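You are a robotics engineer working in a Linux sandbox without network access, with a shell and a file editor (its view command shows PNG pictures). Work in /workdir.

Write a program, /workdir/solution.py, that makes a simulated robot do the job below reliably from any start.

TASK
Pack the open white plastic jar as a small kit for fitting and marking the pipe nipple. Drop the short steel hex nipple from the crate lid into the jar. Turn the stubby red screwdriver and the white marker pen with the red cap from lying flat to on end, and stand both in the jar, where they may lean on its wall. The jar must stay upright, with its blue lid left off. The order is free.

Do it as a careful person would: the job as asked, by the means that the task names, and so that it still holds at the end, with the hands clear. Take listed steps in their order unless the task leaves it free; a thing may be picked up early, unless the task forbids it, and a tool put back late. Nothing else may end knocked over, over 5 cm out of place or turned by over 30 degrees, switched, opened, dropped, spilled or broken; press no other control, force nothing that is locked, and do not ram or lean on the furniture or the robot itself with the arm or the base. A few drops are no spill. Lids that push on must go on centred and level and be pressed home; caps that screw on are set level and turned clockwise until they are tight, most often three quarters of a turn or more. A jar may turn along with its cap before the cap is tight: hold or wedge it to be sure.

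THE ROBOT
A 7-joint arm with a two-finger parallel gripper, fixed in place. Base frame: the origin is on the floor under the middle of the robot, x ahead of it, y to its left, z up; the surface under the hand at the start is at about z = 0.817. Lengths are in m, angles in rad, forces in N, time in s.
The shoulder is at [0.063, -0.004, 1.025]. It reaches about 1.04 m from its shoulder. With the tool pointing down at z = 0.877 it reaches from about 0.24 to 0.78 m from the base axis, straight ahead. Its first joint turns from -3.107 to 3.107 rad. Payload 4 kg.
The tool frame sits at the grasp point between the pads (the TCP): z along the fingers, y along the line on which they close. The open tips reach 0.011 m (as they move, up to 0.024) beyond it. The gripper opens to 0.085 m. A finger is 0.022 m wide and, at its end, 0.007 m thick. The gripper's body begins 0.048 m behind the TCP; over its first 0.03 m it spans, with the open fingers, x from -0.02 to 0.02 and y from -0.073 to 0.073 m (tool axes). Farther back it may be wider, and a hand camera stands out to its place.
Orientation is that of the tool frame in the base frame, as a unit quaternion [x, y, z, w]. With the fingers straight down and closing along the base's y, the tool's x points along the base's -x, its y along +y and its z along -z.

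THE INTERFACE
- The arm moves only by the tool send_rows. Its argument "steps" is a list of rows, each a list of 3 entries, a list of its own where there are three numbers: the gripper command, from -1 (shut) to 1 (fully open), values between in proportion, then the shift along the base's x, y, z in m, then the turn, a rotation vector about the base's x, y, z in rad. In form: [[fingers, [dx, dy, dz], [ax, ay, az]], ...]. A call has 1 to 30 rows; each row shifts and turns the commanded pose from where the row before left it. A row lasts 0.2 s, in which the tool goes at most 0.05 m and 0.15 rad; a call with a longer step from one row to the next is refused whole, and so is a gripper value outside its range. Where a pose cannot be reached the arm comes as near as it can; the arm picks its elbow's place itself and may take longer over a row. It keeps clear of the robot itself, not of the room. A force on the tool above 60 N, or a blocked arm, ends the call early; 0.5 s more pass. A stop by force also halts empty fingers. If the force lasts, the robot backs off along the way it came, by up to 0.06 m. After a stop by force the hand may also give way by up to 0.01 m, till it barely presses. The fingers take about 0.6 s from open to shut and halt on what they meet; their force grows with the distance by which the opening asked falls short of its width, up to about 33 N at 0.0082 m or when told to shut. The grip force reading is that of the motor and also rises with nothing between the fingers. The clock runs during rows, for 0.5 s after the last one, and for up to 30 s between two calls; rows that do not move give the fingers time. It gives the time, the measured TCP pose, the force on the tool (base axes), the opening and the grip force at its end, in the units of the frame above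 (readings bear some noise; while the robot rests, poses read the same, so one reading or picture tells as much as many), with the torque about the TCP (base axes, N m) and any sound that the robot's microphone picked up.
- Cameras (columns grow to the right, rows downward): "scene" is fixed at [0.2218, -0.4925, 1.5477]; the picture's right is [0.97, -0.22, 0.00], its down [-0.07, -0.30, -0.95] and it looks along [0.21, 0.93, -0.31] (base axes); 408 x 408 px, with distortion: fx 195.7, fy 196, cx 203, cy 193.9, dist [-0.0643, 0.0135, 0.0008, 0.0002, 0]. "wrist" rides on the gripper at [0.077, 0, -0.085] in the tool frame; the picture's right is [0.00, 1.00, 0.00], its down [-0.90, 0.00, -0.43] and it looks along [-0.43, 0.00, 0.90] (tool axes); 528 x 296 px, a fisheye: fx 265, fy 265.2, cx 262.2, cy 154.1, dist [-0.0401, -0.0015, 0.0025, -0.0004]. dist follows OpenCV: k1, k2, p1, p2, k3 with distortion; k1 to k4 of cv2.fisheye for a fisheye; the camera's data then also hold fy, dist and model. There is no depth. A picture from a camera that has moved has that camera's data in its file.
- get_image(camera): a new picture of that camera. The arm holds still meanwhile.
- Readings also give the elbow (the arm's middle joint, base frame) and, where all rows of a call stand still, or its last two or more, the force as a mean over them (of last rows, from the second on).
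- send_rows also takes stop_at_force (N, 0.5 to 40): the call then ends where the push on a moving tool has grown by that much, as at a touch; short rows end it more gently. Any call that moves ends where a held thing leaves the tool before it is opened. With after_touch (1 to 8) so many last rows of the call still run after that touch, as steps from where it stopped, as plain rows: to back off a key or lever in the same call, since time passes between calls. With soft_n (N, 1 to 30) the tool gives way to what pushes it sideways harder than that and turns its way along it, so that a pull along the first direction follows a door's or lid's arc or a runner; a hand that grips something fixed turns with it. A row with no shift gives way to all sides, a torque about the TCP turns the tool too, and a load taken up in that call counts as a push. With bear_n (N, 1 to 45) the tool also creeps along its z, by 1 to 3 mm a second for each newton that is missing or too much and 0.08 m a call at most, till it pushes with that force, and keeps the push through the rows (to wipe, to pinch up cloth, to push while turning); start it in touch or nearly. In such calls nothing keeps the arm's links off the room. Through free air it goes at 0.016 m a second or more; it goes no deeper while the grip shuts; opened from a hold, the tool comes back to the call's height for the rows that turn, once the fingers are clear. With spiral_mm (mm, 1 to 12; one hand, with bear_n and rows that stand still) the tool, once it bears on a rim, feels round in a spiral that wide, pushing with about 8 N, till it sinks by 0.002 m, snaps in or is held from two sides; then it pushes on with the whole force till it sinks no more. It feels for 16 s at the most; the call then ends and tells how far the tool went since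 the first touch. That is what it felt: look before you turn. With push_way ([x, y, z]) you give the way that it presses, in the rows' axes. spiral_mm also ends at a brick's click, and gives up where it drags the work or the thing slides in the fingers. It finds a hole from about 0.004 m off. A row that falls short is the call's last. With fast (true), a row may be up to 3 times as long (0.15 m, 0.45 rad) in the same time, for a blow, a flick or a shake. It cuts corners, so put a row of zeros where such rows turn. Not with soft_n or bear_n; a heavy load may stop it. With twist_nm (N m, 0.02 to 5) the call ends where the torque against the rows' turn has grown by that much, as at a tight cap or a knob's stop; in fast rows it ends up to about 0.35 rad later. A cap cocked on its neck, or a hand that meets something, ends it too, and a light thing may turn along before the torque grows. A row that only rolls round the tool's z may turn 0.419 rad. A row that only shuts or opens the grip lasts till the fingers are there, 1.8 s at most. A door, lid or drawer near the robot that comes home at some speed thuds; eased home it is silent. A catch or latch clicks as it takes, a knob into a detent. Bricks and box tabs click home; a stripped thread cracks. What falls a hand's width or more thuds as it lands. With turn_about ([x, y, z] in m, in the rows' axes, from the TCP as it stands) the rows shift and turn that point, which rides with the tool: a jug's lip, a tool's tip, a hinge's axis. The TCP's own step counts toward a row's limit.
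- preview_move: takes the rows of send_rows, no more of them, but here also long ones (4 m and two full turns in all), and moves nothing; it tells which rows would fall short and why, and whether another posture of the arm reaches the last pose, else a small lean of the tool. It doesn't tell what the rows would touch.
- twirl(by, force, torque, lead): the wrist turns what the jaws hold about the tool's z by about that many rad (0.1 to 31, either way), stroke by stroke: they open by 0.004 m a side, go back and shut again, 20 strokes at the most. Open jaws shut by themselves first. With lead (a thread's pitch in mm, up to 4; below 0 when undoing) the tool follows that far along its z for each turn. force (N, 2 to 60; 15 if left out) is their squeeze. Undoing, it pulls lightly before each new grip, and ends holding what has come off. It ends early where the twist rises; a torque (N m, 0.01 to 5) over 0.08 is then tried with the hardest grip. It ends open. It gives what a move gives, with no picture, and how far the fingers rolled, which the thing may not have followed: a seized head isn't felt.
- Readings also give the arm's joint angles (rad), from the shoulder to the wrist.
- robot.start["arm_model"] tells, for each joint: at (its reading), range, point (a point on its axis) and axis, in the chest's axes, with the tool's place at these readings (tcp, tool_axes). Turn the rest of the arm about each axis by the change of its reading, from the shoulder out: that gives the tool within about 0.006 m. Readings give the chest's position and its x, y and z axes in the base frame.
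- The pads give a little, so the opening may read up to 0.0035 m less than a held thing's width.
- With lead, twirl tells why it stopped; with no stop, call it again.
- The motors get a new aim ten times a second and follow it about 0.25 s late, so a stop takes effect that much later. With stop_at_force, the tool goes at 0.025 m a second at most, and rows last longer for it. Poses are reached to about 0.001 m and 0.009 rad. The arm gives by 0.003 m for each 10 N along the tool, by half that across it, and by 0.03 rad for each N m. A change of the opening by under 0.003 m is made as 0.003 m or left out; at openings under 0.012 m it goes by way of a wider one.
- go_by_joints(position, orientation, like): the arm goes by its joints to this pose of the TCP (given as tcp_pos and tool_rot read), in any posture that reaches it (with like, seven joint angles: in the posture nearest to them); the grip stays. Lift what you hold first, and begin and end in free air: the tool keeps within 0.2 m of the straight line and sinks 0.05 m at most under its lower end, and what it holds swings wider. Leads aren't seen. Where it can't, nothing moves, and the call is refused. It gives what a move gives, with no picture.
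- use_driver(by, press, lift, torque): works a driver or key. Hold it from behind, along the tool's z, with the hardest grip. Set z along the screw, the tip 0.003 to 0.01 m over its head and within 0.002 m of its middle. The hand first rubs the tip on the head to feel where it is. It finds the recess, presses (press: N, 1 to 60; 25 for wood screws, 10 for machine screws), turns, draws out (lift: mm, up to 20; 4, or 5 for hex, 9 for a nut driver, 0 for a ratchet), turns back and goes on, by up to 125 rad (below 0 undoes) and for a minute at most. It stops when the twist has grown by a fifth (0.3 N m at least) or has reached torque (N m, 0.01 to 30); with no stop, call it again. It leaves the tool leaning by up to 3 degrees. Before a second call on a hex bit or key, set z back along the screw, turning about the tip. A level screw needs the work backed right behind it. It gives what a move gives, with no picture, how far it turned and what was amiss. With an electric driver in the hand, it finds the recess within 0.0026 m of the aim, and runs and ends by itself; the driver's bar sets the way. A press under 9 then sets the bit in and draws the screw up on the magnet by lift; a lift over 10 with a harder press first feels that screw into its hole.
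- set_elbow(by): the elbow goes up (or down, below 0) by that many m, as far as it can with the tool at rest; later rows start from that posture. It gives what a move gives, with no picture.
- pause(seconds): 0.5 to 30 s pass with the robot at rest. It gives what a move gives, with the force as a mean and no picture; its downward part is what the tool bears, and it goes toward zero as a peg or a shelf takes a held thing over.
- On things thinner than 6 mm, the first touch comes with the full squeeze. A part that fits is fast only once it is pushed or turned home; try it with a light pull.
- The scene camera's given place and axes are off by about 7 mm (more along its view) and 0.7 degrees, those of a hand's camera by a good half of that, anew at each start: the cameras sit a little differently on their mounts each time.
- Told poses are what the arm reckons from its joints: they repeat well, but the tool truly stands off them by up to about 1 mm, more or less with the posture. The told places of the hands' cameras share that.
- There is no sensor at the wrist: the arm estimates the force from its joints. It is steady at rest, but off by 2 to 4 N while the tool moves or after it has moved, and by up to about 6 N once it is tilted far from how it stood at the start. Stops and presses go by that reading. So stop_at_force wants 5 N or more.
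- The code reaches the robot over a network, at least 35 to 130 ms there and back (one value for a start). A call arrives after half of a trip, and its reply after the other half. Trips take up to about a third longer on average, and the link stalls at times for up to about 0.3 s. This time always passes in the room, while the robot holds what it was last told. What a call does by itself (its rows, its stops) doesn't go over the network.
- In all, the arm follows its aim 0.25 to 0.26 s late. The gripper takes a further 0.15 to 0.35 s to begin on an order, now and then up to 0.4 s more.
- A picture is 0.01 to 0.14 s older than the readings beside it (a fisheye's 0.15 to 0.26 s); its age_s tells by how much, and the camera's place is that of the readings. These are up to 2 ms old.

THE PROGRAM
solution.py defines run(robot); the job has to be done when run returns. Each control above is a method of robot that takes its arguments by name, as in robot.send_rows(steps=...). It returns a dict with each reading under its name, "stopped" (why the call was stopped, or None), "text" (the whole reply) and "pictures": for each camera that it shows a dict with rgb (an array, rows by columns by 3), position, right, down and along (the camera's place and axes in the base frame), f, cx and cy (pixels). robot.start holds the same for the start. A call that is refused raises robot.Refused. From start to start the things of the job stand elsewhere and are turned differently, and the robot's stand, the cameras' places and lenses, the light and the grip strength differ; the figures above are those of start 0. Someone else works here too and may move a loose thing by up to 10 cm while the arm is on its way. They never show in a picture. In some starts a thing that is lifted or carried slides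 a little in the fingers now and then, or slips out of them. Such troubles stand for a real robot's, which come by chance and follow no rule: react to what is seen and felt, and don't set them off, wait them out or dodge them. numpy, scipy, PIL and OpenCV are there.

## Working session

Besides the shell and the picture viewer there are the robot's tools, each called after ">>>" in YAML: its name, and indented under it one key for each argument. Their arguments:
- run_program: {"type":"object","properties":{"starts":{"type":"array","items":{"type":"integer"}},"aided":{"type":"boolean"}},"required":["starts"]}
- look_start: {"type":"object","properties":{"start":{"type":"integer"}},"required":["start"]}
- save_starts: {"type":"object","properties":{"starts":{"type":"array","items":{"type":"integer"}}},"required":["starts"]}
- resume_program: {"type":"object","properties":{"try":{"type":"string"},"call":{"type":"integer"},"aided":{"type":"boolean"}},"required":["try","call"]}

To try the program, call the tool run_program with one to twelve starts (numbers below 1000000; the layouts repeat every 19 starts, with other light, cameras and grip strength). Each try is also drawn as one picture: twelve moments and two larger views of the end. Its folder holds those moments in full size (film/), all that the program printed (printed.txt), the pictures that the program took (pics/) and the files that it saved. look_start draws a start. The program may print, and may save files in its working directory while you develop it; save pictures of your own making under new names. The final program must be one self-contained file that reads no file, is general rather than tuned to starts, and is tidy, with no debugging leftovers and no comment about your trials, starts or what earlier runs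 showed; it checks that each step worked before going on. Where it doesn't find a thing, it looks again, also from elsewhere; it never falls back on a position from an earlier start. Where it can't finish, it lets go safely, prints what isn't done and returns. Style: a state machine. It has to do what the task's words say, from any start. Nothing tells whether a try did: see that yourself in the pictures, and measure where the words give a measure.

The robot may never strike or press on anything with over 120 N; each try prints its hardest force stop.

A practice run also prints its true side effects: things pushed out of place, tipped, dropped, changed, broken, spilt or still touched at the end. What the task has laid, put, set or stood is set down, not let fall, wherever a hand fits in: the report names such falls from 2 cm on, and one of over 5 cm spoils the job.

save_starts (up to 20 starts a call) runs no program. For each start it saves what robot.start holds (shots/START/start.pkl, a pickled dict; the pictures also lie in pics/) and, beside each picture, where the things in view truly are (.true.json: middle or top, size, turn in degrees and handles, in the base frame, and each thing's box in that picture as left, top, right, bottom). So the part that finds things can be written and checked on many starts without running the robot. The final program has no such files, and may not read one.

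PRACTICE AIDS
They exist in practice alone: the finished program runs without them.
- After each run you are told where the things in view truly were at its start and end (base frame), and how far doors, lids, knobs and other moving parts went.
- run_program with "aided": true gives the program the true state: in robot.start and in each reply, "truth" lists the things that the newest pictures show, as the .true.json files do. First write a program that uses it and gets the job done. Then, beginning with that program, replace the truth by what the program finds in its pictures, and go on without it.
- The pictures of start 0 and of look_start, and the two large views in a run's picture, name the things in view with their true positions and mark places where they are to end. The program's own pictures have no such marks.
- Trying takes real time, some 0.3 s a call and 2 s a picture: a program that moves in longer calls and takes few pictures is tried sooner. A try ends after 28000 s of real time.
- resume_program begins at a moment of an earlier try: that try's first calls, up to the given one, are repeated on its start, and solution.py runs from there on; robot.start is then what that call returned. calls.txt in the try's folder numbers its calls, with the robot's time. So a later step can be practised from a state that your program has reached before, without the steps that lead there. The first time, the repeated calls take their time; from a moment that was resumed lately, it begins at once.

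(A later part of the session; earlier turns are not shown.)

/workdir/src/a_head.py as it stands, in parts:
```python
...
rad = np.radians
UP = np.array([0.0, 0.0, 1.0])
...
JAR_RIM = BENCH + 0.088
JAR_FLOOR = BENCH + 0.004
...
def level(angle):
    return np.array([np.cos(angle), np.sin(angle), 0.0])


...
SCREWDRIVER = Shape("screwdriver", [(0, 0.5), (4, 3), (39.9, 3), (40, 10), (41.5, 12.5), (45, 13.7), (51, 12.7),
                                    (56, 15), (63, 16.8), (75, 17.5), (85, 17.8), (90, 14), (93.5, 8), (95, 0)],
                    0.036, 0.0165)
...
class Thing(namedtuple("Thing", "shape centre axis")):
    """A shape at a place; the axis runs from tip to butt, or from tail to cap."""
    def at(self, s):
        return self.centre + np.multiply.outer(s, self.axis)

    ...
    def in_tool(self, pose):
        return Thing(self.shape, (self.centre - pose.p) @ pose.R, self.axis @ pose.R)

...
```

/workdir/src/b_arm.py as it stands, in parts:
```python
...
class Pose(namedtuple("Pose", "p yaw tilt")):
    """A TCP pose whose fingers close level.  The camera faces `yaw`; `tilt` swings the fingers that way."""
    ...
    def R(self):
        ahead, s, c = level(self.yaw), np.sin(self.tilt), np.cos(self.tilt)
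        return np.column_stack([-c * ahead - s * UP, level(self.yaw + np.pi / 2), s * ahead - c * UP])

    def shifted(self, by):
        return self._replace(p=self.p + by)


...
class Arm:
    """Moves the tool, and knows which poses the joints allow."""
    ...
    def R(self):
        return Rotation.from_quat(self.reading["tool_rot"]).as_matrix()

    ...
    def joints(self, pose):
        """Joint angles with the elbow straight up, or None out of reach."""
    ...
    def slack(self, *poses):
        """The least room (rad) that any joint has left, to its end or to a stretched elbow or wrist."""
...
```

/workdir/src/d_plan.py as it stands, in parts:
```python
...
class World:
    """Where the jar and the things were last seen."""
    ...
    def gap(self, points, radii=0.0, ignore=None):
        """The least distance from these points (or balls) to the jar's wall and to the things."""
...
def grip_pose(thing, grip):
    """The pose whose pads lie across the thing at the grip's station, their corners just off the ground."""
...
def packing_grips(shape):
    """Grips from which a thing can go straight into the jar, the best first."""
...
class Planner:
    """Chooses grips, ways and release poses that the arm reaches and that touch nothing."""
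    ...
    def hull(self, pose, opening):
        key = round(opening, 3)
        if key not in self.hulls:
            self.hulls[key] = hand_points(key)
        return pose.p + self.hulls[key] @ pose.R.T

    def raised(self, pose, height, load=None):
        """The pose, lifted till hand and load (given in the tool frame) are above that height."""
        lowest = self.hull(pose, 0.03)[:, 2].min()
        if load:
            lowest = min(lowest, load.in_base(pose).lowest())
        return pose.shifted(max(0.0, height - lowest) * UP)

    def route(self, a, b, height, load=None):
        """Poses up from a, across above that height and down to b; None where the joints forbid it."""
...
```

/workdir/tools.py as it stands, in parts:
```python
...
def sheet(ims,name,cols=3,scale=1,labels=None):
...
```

```bash
cd /workdir && cat runs/007_start1/printed.txt; ls runs/007_start1 runs/007_start1/film
```

```text
    call 1 by joints
[3 10s cpu0.0] survey 
[10 18s cpu0.1] locate nip c=[0.732, 0.282, 0.81] hd=178 pitch=0 jar [0.348 0.34 ]
[10 18s cpu0.0] plan [0.0, 0.0, -15.0, 0.034] lay None
[19 28s cpu0.1] pick w 0.0240 load nip c=[0.0004, 0.0, 0.0187] hd=180 pitch=-15 at nip c=[0.732, 0.282, 0.81] hd=178 pitch=0
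[23 34s cpu0.1] carry w 0.0240 load nip c=[0.0004, 0.0, 0.0187] hd=180 pitch=-15
[27 40s cpu0.0] drop nip c=[0.3583, 0.3449, 0.9005] hd=-157 pitch=15 off [0.0103 0.0049] tilt 0
[35 48s cpu0.1] inspect jar [0.344 0.339] nip c=[0.333, 0.337, 0.831] hd=-145 pitch=0
[42 56s cpu0.1] locate scr c=[0.46, 0.072, 0.833] hd=125 pitch=0 jar [0.344 0.339]
[42 56s cpu0.0] plan [0.028, 0.0, -52.0, 0.056] lay None
[51 68s cpu0.1] pick w 0.0356 load scr c=[0.0166, 0.0, 0.0346] hd=-179 pitch=-52 at scr c=[0.46, 0.072, 0.833] hd=125 pitch=0
[51 68s cpu0.1] carry w 0.0356 load scr c=[0.0166, 0.0, 0.0346] hd=-179 pitch=-52
[52 71s cpu0.0] put_back 
    call 53 send_rows | stopped in row 2: the force on the tool changed by as much as was aske |  [0.4388, 0.1028, 0.8411] 0.0356 [2.0, -0.7, 4.0] 
[55 76s cpu0.0] set_down 
    call 58 by joints
[63 88s cpu0.1] locate scr c=[0.46, 0.072, 0.833] hd=125 pitch=0 jar [0.344 0.339]
[63 88s cpu0.0] plan [0.028, 0.0, -47.0, 0.056] lay None
[72 101s cpu0.1] pick w 0.0356 load scr c=[0.0187, 0.0, 0.0331] hd=180 pitch=-47 at scr c=[0.46, 0.072, 0.833] hd=125 pitch=0
[77 112s cpu0.4] carry w 0.0356 load scr c=[0.0197, -0.001, 0.0329] hd=180 pitch=-45
    call 79 send_rows | stopped in row 3: the force on the tool changed by as much as was aske |  [0.3461, 0.3349, 0.9054] 0.0356 [1.2, 0.0, 4.1] 
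[81 122s cpu0.0] stand scr c=[0.3499, 0.3262, 0.8682] hd=120 pitch=90 off [ 0.0059 -0.0128] tilt 45
    call 85 by joints
    call 88 by joints
    call 91 by joints
[92 137s cpu0.1] inspect jar [0.348 0.333] scr c=[0.35, 0.333, 0.85] hd=111 pitch=48 | nip c=[0.337, 0.33, 0.831] hd=-144 pitch=0
    call 97 by joints
[100 146s cpu0.1] locate mar c=[0.4555, 0.4699, 0.8259] hd=-179 pitch=-1 jar [0.348 0.333]
[100 146s cpu0.0] plan [0.04, 0.0, -40.0, 0.038] lay None
[109 157s cpu0.1] pick w 0.0200 load mar c=[0.0303, 0.0, 0.0487] hd=-180 pitch=-39 at mar c=[0.4555, 0.4699, 0.8259] hd=-179 pitch=-1
[113 164s cpu0.5] carry w 0.0200 load mar c=[0.0305, -0.0007, 0.0486] hd=179 pitch=-39
    call 115 send_rows | stopped in row 3: the force on the tool changed by as much as was aske |  [0.3523, 0.2915, 0.9421] 0.02 [-0.2, 4.0, 2.3] 
[117 174s cpu0.0] stand mar c=[0.3408, 0.3063, 0.8879] hd=-149 pitch=89 off [-0.0072 -0.0267] tilt 51
[125 185s cpu0.1] inspect jar [0.348 0.333] scr c=[0.35, 0.333, 0.85] hd=111 pitch=48 | mar c=[0.3389, 0.3079, 0.8875] hd=-135 pitch=88 | nip c=[0.337, 0.33, 0.831] hd=-144 pitch=0
Not packed: screwdriver.
[126 186s cpu0.0] finish 



                                                                                                                                                                                                                                                                                                                                                                                                                                                                                                                                                                                                                                                                                                                                                                                                                                                                                                                                                                                                                                                                                                                                                                                                                                                                            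                                                                                                                                                                                                                                                                                                                                                                                                                                                                                                                                                                                                                                                                                                .
runs/007_start1:
calls.txt
film
film.png
log.pkl
pics
printed.txt
solution.py

runs/007_start1/film:
00_0s.png
01_14s.png
02_32s.png
03_45s.png
04_63s.png
05_74s.png
06_94s.png
07_108s.png
08_129s.png
09_144s.png
10_171s.png
11_186s.png
```

View /workdir/runs/007_start1/film.png

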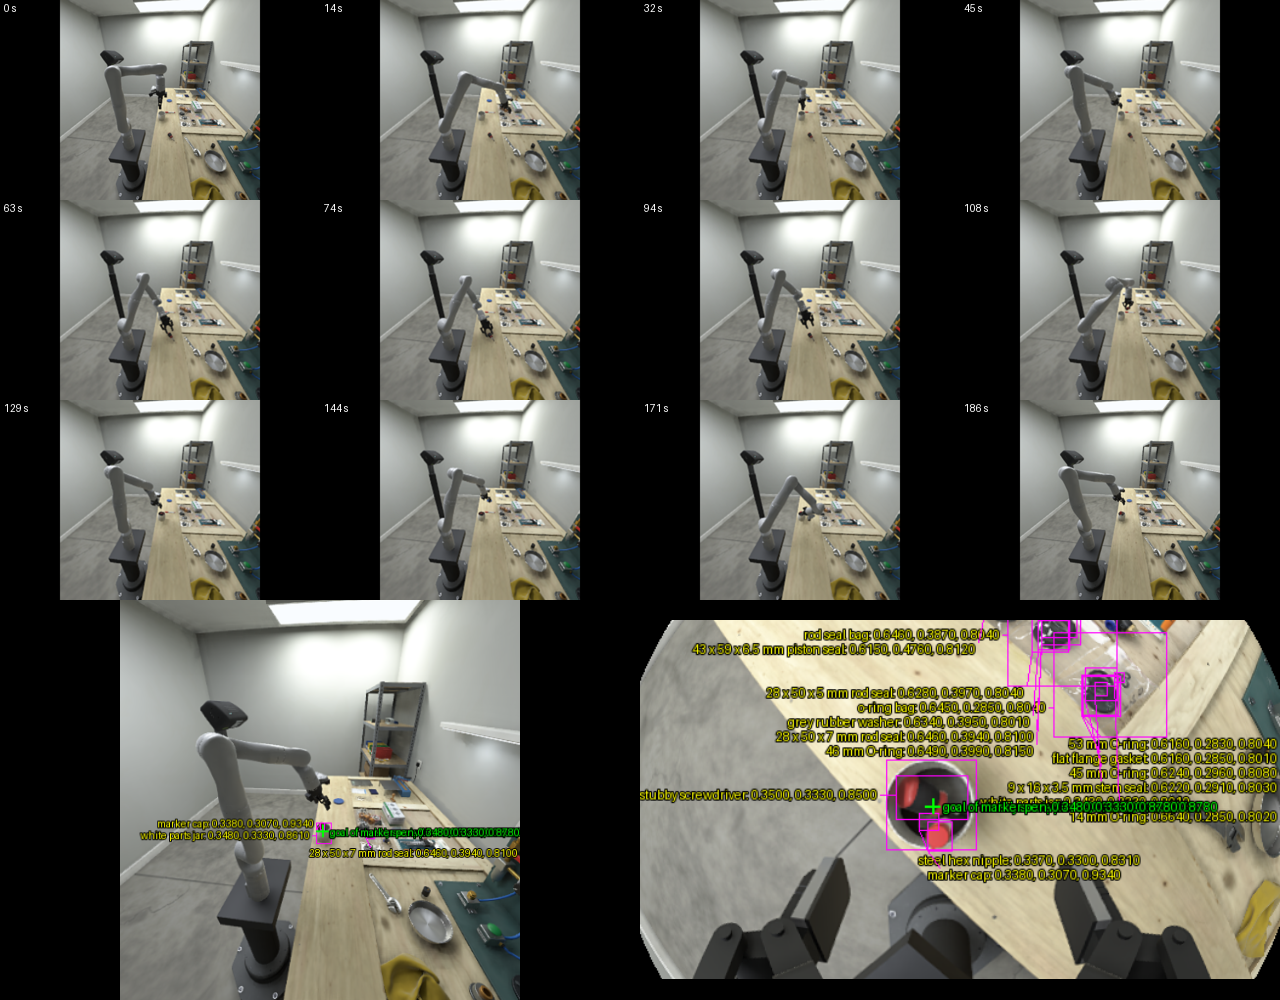

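```bash
cd /workdir && cat runs/007_start0/printed.txt | cut -c1-250; cat > lg.py <<'E'
import pickle, numpy as np, cv2
def load(d):
    L=pickle.load(open(d+'/log.pkl','rb'))
    for e in L:
        if 'png' in e['pic']: e['pic']['rgb']=cv2.imdecode(np.frombuffer(e['pic'].pop('png'),np.uint8),1)
    return L
E
python3 -c "
from lg import *; from tools import *
L=load('runs/007_start1')
for i,e in enumerate(L): print(i,e['state'],e['call'],e['shape'],e['held'])
idx=[i for i,e in enumerate(L) if e['state'] in('inspect','carry')]
sheet([L[i]['pic']['rgb'] for i in idx],'tmp/a.png',3,1,idx)
"
```

```text
    call 1 by joints
[3 9s cpu0.0] survey 
[10 17s cpu0.1] locate nip c=[0.682, 0.231, 0.81] hd=178 pitch=0 jar [0.286 0.333]
[10 17s cpu0.0] plan [0.0, 0.0, 0.0, 0.034] lay None
[19 28s cpu0.1] pick w 0.0236 load nip c=[0.0001, -0.0, 0.015] hd=-180 pitch=-0 at nip c=[0.682, 0.231, 0.81] hd=178 pitch=0
[23 35s cpu0.1] carry w 0.0236 load nip c=[0.0001, -0.0, 0.015] hd=-180 pitch=-0
[27 40s cpu0.0] drop nip c=[0.2946, 0.3388, 0.9039] hd=-148 pitch=0 off [0.0086 0.0058] tilt 0
[35 48s cpu0.1] inspect jar [0.288 0.343] nip c=[0.27, 0.361, 0.831] hd=-134 pitch=0
[42 54s cpu0.1] locate scr c=[0.43, 0.246, 0.833] hd=94 pitch=0 jar [0.288 0.343]
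[42 54s cpu0.0] plan [0.028, 0.0, -52.0, 0.056] lay None
[51 69s cpu0.1] pick w 0.0356 load scr c=[0.0173, -0.0, 0.0348] hd=-180 pitch=-52 at scr c=[0.43, 0.246, 0.833] hd=94 pitch=0
[53 72s cpu0.2] carry w 0.0356 load scr c=[0.0175, -0.0001, 0.0345] hd=178 pitch=-51
[54 76s cpu0.0] put_back 
    call 55 send_rows | stopped in row 2: the force on the tool changed by as much as was aske |  [0.4273, 0.2839, 0.8409] 0.0356 [-0.9, -1.0, 2.1] 
[57 80s cpu0.0] set_down 
    call 60 by joints
    call 63 by joints
[66 95s cpu0.1] locate scr c=[0.429, 0.246, 0.833] hd=94 pitch=0 jar [0.288 0.343]
[66 95s cpu0.0] plan [0.028, 0.0, -47.0, 0.056] lay None
[75 110s cpu0.1] pick w 0.0352 load scr c=[0.0197, -0.0, 0.0334] hd=180 pitch=-47 at scr c=[0.429, 0.246, 0.833] hd=94 pitch=0
[75 110s cpu0.1] carry w 0.0352 load scr c=[0.0197, -0.0, 0.0334] hd=180 pitch=-47
[76 112s cpu0.0] put_back 
    call 77 send_rows | stopped in row 2: the force on the tool changed by as much as was aske |  [0.4262, 0.283, 0.8416] 0.0352 [-0.6, -1.1, 0.3] 
[79 117s cpu0.0] set_down 
    call 82 by joints
    call 85 by joints
[88 133s cpu0.1] locate scr c=[0.43, 0.245, 0.833] hd=94 pitch=0 jar [0.288 0.343]
[88 133s cpu0.1] plan [0.02, 0.0, 0.0, 0.054] lay scr c=[0.4169, 0.2812, 0.8335] hd=-54 pitch=0
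[97 147s cpu0.1] pick w 0.0356 load scr c=[0.0197, 0.0, 0.0097] hd=-180 pitch=-0 at scr c=[0.43, 0.245, 0.833] hd=94 pitch=0
[99 155s cpu0.0] turn 
    call 100 send_rows | stopped in row 2: the force on the tool changed by as much as was aske |  [0.4287, 0.2647, 0.8427] 0.0356 [-1.4, -0.8, 0.4] 
[102 160s cpu0.0] set_down 
    call 105 by joints
[110 171s cpu0.1] locate scr c=[0.416, 0.282, 0.833] hd=-55 pitch=0 jar [0.288 0.343]
[110 171s cpu0.0] plan [0.028, 0.0, -56.0, 0.056] lay None
[119 184s cpu0.1] pick w 0.0356 load scr c=[0.016, -0.0, 0.0359] hd=-179 pitch=-56 at scr c=[0.416, 0.282, 0.833] hd=-55 pitch=0
[123 191s cpu0.3] carry w 0.0344 load scr c=[0.0168, -0.0003, 0.0349] hd=180 pitch=-55
    call 125 send_rows | stopped in row 3: the force on the tool changed by as much as was aske |  [0.2824, 0.346, 0.9062] 0.034 [-0.5, 0.2, 0.1] 
[127 200s cpu0.0] stand scr c=[0.2883, 0.3435, 0.868] hd=160 pitch=90 off [0.0003 0.0005] tilt 35
    call 131 by joints
[136 213s cpu0.1] inspect jar [0.286 0.344] scr c=[0.276, 0.348, 0.864] hd=162 pitch=76 | nip c=[0.269, 0.362, 0.831] hd=-134 pitch=0
[143 219s cpu0.1] locate mar c=[0.4055, 0.4199, 0.8259] hd=-179 pitch=-1 jar [0.286 0.344]
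[143 219s cpu0.0] plan [0.0, 0.0, 0.0, 0.038] lay mar c=[0.4055, 0.4199, 0.826] hd=161 pitch=0
[152 230s cpu0.1] pick w 0.0176 load mar c=[0.0005, 0.0, 0.0172] hd=180 pitch=1 at mar c=[0.4055, 0.4199, 0.8259] hd=-179 pitch=-1
[153 232s cpu0.0] turn 
    call 154 send_rows | stopped in row 2: the force on the tool changed by as much as was aske |  [0.4054, 0.4195, 0.8426] 0.0172 [-0.3, -0.8, 1.9] 
[156 237s cpu0.0] set_down 
[163 246s cpu0.1] locate mar c=[0.4058, 0.4197, 0.8259] hd=162 pitch=-1 jar [0.286 0.344]
[163 246s cpu0.0] plan [-0.04, 180.0, -40.0, 0.038] lay None
[172 260s cpu0.1] pick w 0.0176 load mar c=[0.0297, 0.0, 0.0498] hd=-0 pitch=41 at mar c=[0.4058, 0.4197, 0.8259] hd=162 pitch=-1
[176 266s cpu0.5] carry w 0.0172 load mar c=[0.0304, -0.0006, 0.0494] hd=-1 pitch=41
    call 178 send_rows | stopped in row 3: the force on the tool changed by as much as was aske |  [0.2842, 0.3399, 0.9441] 0.0172 [-0.1, -0.9, 0.5] 
[180 276s cpu0.0] stand mar c=[0.3011, 0.3363, 0.8887] hd=-106 pitch=-89 off [ 0.0151 -0.0077] tilt 49
[188 286s cpu0.1] inspect jar [0.281 0.346] scr c=[0.272, 0.35, 0.864] hd=164 pitch=74 | mar c=[0.301, 0.3369, 0.8885] hd=-90 pitch=-89 | nip c=[0.265, 0.364, 0.831] hd=-135 pitch=0
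All three things are in the jar.
[189 288s cpu0.0] finish 



                                                                                                                                                                                                                                                          
0 survey 3 None False
1 locate 6 nipple False
2 locate 8 nipple False
3 locate 10 nipple False
4 pick 13 nipple False
5 pick 15 nipple False
6 carry 21 nipple True
7 carry 23 nipple True
8 inspect 31 nipple False
9 inspect 33 nipple False
10 inspect 35 nipple False
11 locate 38 screwdriver False
12 locate 40 screwdriver False
13 locate 42 screwdriver False
14 pick 45 screwdriver False
15 pick 47 screwdriver False
16 locate 59 screwdriver False
17 locate 61 screwdriver False
18 locate 63 screwdriver False
19 pick 66 screwdriver False
20 pick 68 screwdriver False
21 carry 75 screwdriver True
22 carry 77 screwdriver True
23 inspect 86 screwdriver False
24 inspect 89 screwdriver False
25 inspect 92 screwdriver False
26 locate 95 marker False
27 locate 98 marker False
28 locate 100 marker False
29 pick 103 marker False
30 pick 105 marker False
31 carry 111 marker True
32 carry 113 marker True
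33 inspect 121 marker False
34 inspect 123 marker False
35 inspect 125 marker False
```

View /workdir/tmp/a.png

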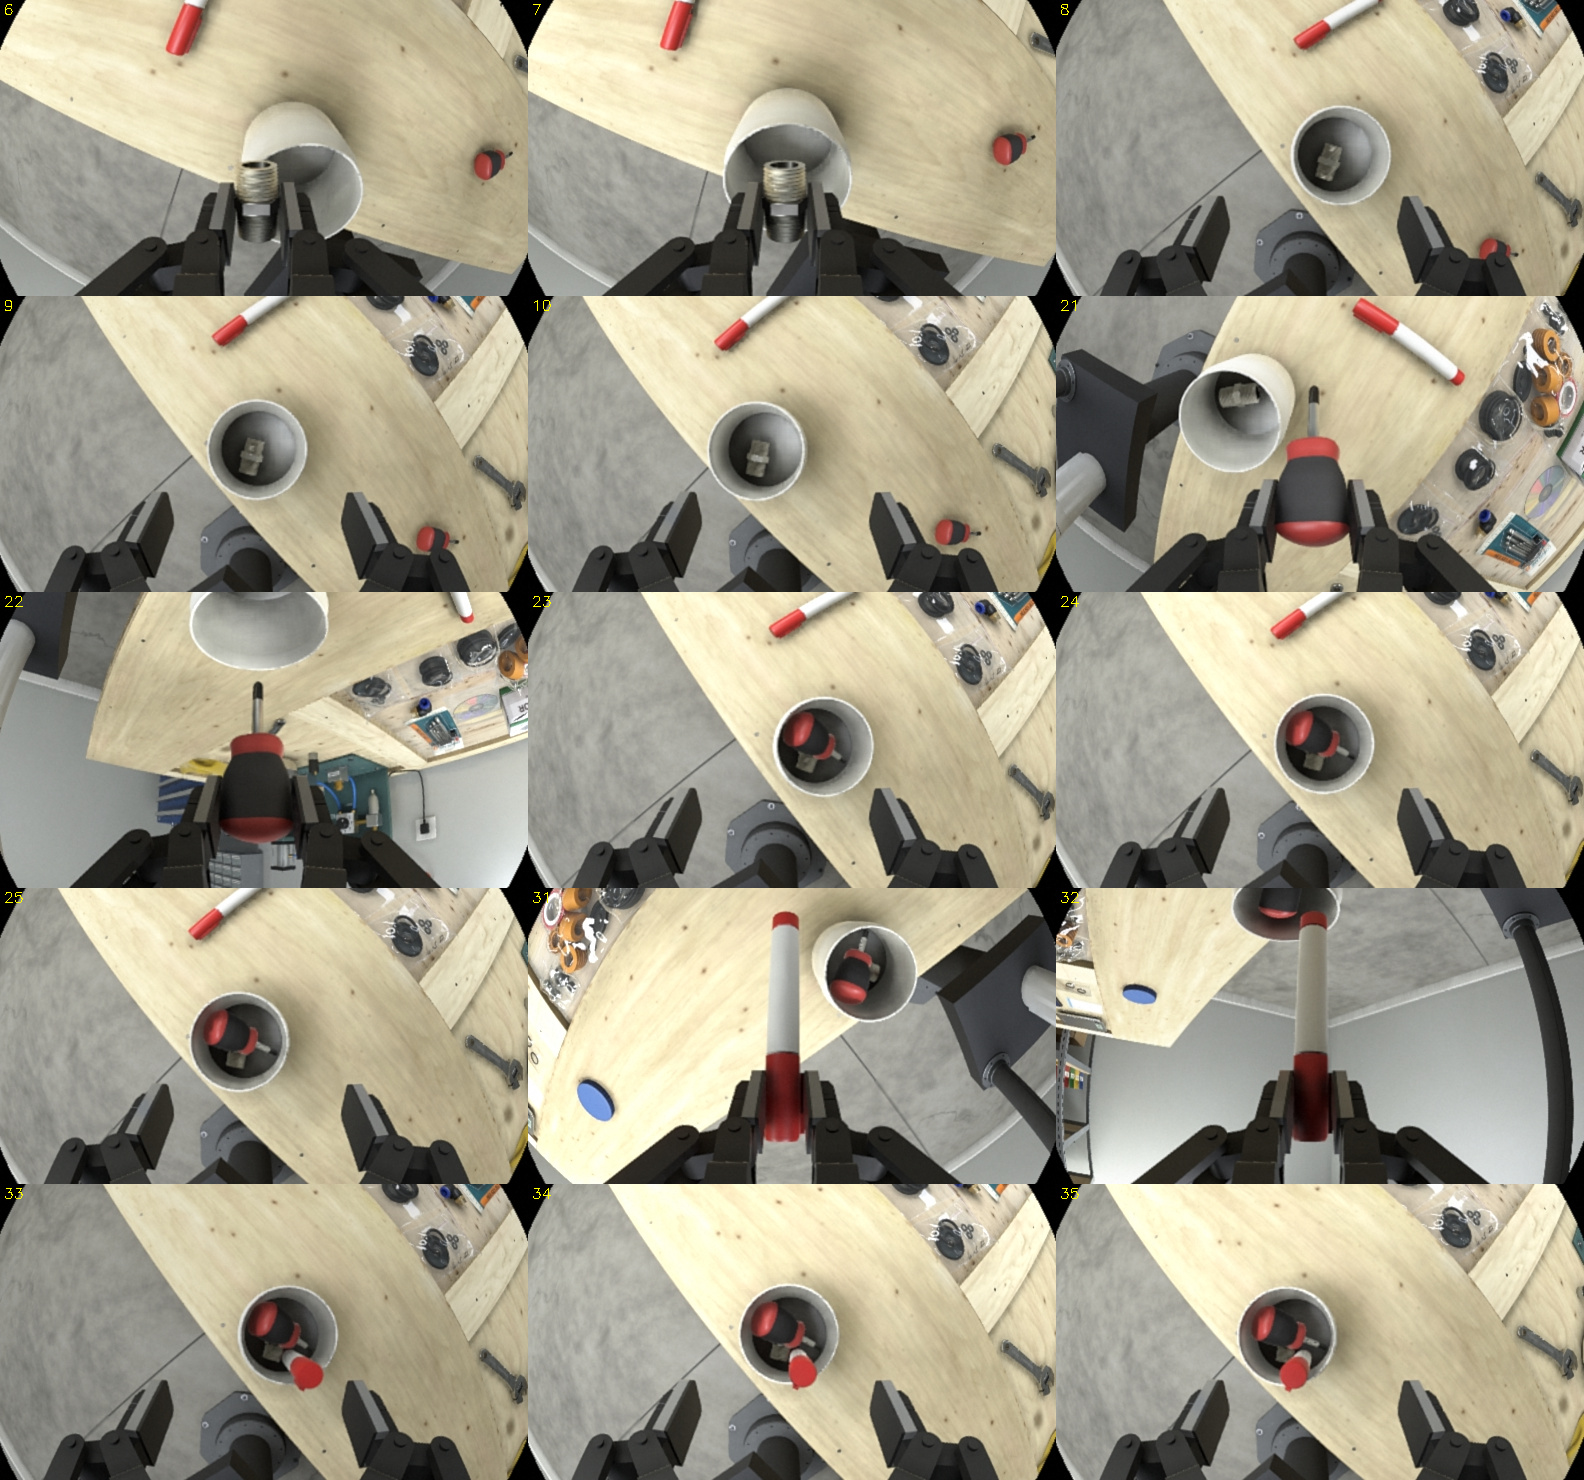

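```bash
cd /workdir && cat > off.py <<'E'
import pickle, numpy as np
def mod(*parts):
    g={}
    exec(compile(''.join(open('src/'+p+'.py').read() for p in parts),'sol','exec'),g); return g
class Fake:
    class Refused(Exception): pass
    def __init__(s,k): s.start=pickle.load(open('shots/%d/start.pkl'%k,'rb'))
E
cat > tmp/t1.py <<'E'
import sys; sys.path.insert(0,'.')
from off import *
globals().update(mod('a_head','b_arm','c_truth','d_plan'))
arm=Arm(Fake(0)); w=World(); w.jar=np.array([.288,.343,JAR_RIM]); P=Planner(arm,w)
print(np.round(arm.limits,2), arm.links)
t=Thing(SCREWDRIVER,np.array([.43,.246,.833]),level(rad(94)))
for g in packing_grips(SCREWDRIVER):
    st=grip_pose(t,g); load=t.in_tool(st); st=st.shifted(.025*UP)
    print(np.degrees(g.tilt), np.round(arm.joints(st),2))
    foot=np.append(w.jar[:2],JAR_FLOOR)
    end=1; down=-load.axis; tilt=np.arctan2(down[0],down[2]); tip=load.at(-load.shape.half)
    for yaw in range(0,360,20):
        pose=Pose(np.zeros(3),rad(yaw),tilt); pose=pose.shifted(foot-pose.R@tip)
        up=P.raised(pose,.925,load)
        print('  ',yaw,'slack %.2f %.2f'%(arm.slack(pose),arm.slack(up)),'gap %.4f %.4f'%(w.gap(P.hull(pose,.044)),w.gap(P.hull(pose,.036))), P.route(st,up,.925,load) is not None, np.round(arm.joints(pose),2))
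E
python3 tmp/t1.py; cat start0/pics/000_wrist.json | head -50; python3 -c "
import json,glob
for f in glob.glob('shots/0/pics/*true.json'):
    T=json.load(open(f)); T=T if isinstance(T,list) else T.get('things',T)
    for t in T:
        if any(k in t['name'] for k in('stubby','marker','jar','nipple')): print(t)
"
```

```text
[[-3.05  3.05]
 [-2.2   2.2 ]
 [-3.05  3.05]
 [ 0.03  2.53]
 [-3.05  3.05]
 [-2.04  2.04]
 [-3.05  3.05]] [0.42080355 0.31441034 0.30950015]
-52.0 [ 0.98  1.07  0.    1.08  0.51  1.76 -2.59]
   0 slack 0.40 0.55 gap -0.0014 0.0014 True [1.48 0.41 0.   2.14 0.99 0.82 0.87]
   20 slack 0.20 0.38 gap -0.0014 0.0014 True [1.42 0.31 0.   2.33 1.35 0.59 0.87]
   40 slack 0.06 0.25 gap -0.0014 0.0014 True [1.23 0.23 0.   2.47 2.   0.35 0.68]
   60 slack 0.02 0.07 gap -0.0014 0.0014 True [ 0.93  0.2   0.    2.51 -2.83  0.25 -0.21]
   80 slack 0.10 0.29 gap -0.0014 0.0014 True [ 0.65  0.25  0.    2.43 -1.71  0.43 -0.79]
   100 slack 0.26 0.44 gap -0.0014 0.0014 True [ 0.51  0.34  0.    2.27 -1.2   0.67 -0.88]
   120 slack 0.47 0.63 gap -0.0014 0.0014 True [ 0.48  0.45  0.    2.06 -0.9   0.9  -0.85]
   140 slack 0.69 0.68 gap -0.0014 0.0014 True [ 0.52  0.56  0.    1.84 -0.69  1.12 -0.78]
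   160 slack 0.71 0.47 gap -0.0014 0.0014 True [ 0.59  0.66  0.    1.62 -0.54  1.33 -0.68]
   180 slack 0.53 0.29 gap -0.0014 0.0014 True [ 0.68  0.76  0.    1.42 -0.4   1.51 -0.54]
   200 slack 0.38 0.14 gap -0.0014 0.0014 True [ 0.78  0.83  0.    1.26 -0.26  1.66 -0.37]
   220 slack 0.29 0.04 gap -0.0014 0.0014 True [ 0.89  0.88  0.    1.16 -0.12  1.75 -0.18]
   240 slack 0.26 0.01 gap -0.0014 0.0014 False [1.   0.89 0.   1.13 0.03 1.78 0.04]
   260 slack 0.31 0.07 gap -0.0014 0.0014 True [1.12 0.87 0.   1.19 0.17 1.73 0.25]
   280 slack 0.43 0.19 gap -0.0014 0.0014 True [1.23 0.81 0.   1.31 0.31 1.61 0.44]
   300 slack 0.59 0.35 gap -0.0014 0.0014 True [1.33 0.73 0.   1.49 0.45 1.45 0.59]
   320 slack 0.78 0.55 gap -0.0014 0.0014 True [1.41 0.63 0.   1.7  0.59 1.26 0.72]
   340 slack 0.61 0.76 gap -0.0014 0.0014 True [1.47 0.52 0.   1.92 0.76 1.04 0.81]
-47.0 [ 0.97  1.01  0.    1.14  0.48  1.68 -2.59]
   0 slack 0.37 0.52 gap -0.0022 0.0004 True [1.55 0.45 0.   2.16 1.09 0.88 0.72]
   20 slack 0.15 0.32 gap -0.0022 0.0004 True [1.49 0.35 0.   2.38 1.52 0.67 0.62]
   40 slack -0.02 0.18 gap -0.0022 0.0004 True [1.28 0.27 0.   2.55 2.26 0.51 0.37]
   60 slack -0.07 -0.06 gap -0.0022 0.0004 False [ 0.91  0.24  0.    2.6  -2.93  0.46 -0.09]
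   80 slack 0.03 0.22 gap -0.0022 0.0004 True [ 0.59  0.29  0.    2.5  -1.94  0.56 -0.48]
   100 slack 0.22 0.38 gap -0.0022 0.0004 True [ 0.44  0.38  0.    2.31 -1.34  0.74 -0.67]
   120 slack 0.46 0.60 gap -0.0022 0.0004 True [ 0.42  0.49  0.    2.07 -0.98  0.96 -0.73]
   140 slack 0.71 0.64 gap -0.0022 0.0004 True [ 0.47  0.61  0.    1.83 -0.75  1.18 -0.71]
   160 slack 0.65 0.42 gap -0.0022 0.0004 True [ 0.55  0.72  0.    1.59 -0.57  1.4  -0.63]
   180 slack 0.45 0.22 gap -0.0022 0.0004 True [ 0.65  0.82  0.    1.37 -0.43  1.59 -0.52]
   200 slack 0.29 0.05 gap -0.0022 0.0004 True [ 0.77  0.9   0.    1.19 -0.28  1.76 -0.37]
   220 slack 0.18 -0.06 gap -0.0022 0.0004 False [ 0.88  0.95  0.    1.07 -0.13  1.86 -0.18]
   240 slack 0.15 -0.09 gap -0.0022 0.0004 False [1.01 0.97 0.   1.04 0.03 1.89 0.04]
   260 slack 0.21 -0.03 gap -0.0022 0.0004 False [1.13 0.94 0.   1.1  0.19 1.83 0.25]
   280 slack 0.34 0.11 gap -0.0022 0.0004 True [1.24 0.87 0.   1.24 0.34 1.7  0.43]
   300 slack 0.52 0.29 gap -0.0022 0.0004 True [1.35 0.78 0.   1.44 0.48 1.53 0.57]
   320 slack 0.72 0.50 gap -0.0022 0.0004 True [1.45 0.68 0.   1.67 0.63 1.32 0.67]
   340 slack 0.62 0.72 gap -0.0022 0.0004 True [1.52 0.57 0.   1.91 0.82 1.1  0.72]
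-56.0 [ 1.    1.12  0.    1.02  0.54  1.83 -2.59]
   0 slack 0.42 0.58 gap -0.0011 0.0021 True [1.43 0.38 0.   2.11 0.9  0.78 1.  ]
   20 slack 0.24 0.43 gap -0.0011 0.0021 True [1.36 0.29 0.   2.29 1.18 0.54 1.09]
   40 slack 0.07 0.31 gap -0.0011 0.0021 True [1.19 0.21 0.   2.41 1.63 0.27 1.09]
   60 slack -0.10 0.16 gap -0.0011 0.0021 True [ 0.94  0.19  0.    2.44 -2.49  0.1  -0.56]
   80 slack 0.16 0.35 gap -0.0011 0.0021 True [ 0.7   0.23  0.    2.37 -1.43  0.37 -1.12]
   100 slack 0.30 0.48 gap -0.0011 0.0021 True [ 0.57  0.32  0.    2.23 -1.07  0.63 -1.06]
   120 slack 0.49 0.65 gap -0.0011 0.0021 True [ 0.53  0.42  0.    2.04 -0.83  0.86 -0.97]
   140 slack 0.69 0.71 gap -0.0011 0.0021 True [ 0.56  0.53  0.    1.84 -0.65  1.08 -0.85]
   160 slack 0.77 0.52 gap -0.0011 0.0021 True [ 0.62  0.63  0.    1.65 -0.5   1.28 -0.72]
   180 slack 0.59 0.35 gap -0.0011 0.0021 True [ 0.7   0.71  0.    1.47 -0.37  1.45 -0.56]
   200 slack 0.46 0.21 gap -0.0011 0.0021 True [ 0.79  0.78  0.    1.32 -0.24  1.58 -0.38]
   220 slack 0.37 0.12 gap -0.0011 0.0021 True [ 0.9   0.82  0.    1.23 -0.11  1.67 -0.18]
   240 slack 0.35 0.09 gap -0.0011 0.0021 True [1.   0.84 0.   1.21 0.02 1.69 0.04]
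   260 slack 0.40 0.14 gap -0.0011 0.0021 True [1.11 0.81 0.   1.26 0.16 1.64 0.25]
   280 slack 0.50 0.25 gap -0.0011 0.0021 True [1.21 0.76 0.   1.37 0.29 1.54 0.45]
   300 slack 0.65 0.40 gap -0.0011 0.0021 True [1.3  0.68 0.   1.53 0.42 1.39 0.62]
   320 slack 0.82 0.59 gap -0.0011 0.0021 True [1.38 0.59 0.   1.72 0.55 1.21 0.77]
   340 slack 0.61 0.77 gap -0.0011 0.0021 True [1.43 0.49 0.   1.92 0.71 1.   0.89]
{"position": [0.2414, 0.1987, 1.2682], "right": [0.0012, 1.0, -0.0017], "down": [0.902, -0.0004, 0.4318], "along": [0.4318, -0.0021, -0.902], "f": 265.0, "cx": 262.2, "cy": 154.1, "fy": 265.2, "dist": [-0.0401, -0.0015, 0.0025, -0.0004], "model": "fisheye", "age_s": 0.186}{'name': 'steel hex nipple', 'centre': [0.682, 0.231, 0.81], 'size': [0.024, 0.021, 0.037], 'yaw': 88.0, 'tilt': 90, 'foot_top_z': [0.8, 0.821], 'box': [267, 231, 278, 248]}
{'name': 'white parts jar', 'centre': [0.286, 0.333, 0.861], 'size': [0.088, 0.088, 0.088], 'yaw': -153.0, 'tilt': 0, 'foot_top_z': [0.817, 0.905], 'box': [311, 40, 380, 104]}
{'name': 'stubby screwdriver', 'centre': [0.43, 0.246, 0.833], 'size': [0.095, 0.036, 0.033], 'yaw': -86.0, 'tilt': 0, 'foot_top_z': [0.817, 0.85], 'handles': [[0.428, 0.272, 0.833]], 'box': [259, 135, 312, 155]}
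{'name': 'marker pen', 'centre': [0.411, 0.42, 0.826], 'size': [0.018, 0.018, 0.123], 'yaw': -90.0, 'tilt': 90, 'foot_top_z': [0.815, 0.836], 'box': [365, 120, 381, 166]}
{'name': 'marker cap', 'centre': [0.359, 0.419, 0.825], 'size': [0.02, 0.018, 0.043], 'yaw': -90.0, 'tilt': 90, 'foot_top_z': [0.814, 0.837], 'box': [370, 97, 386, 123]}
{'name': 'steel hex nipple', 'centre': [0.682, 0.231, 0.81], 'size': [0.024, 0.021, 0.037], 'yaw': 88.0, 'tilt': 90, 'foot_top_z': [0.8, 0.821], 'box': [253, 277, 261, 283]}
{'name': 'white parts jar', 'centre': [0.286, 0.333, 0.861], 'size': [0.088, 0.088, 0.088], 'yaw': -153.0, 'tilt': 0, 'foot_top_z': [0.817, 0.905], 'box': [169, 260, 187, 284]}
{'name': 'stubby screwdriver', 'centre': [0.43, 0.246, 0.833], 'size': [0.095, 0.036, 0.033], 'yaw': -86.0, 'tilt': 0, 'foot_top_z': [0.817, 0.85], 'handles': [[0.428, 0.272, 0.833]], 'box': [204, 275, 213, 292]}
{'name': 'marker pen', 'centre': [0.411, 0.42, 0.826], 'size': [0.018, 0.018, 0.123], 'yaw': -90.0, 'tilt': 90, 'foot_top_z': [0.815, 0.836], 'box': [193, 260, 209, 265]}
{'name': 'marker cap', 'centre': [0.359, 0.419, 0.825], 'size': [0.02, 0.018, 0.043], 'yaw': -90.0, 'tilt': 90, 'foot_top_z': [0.814, 0.837], 'box': [186, 263, 193, 267]}
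```

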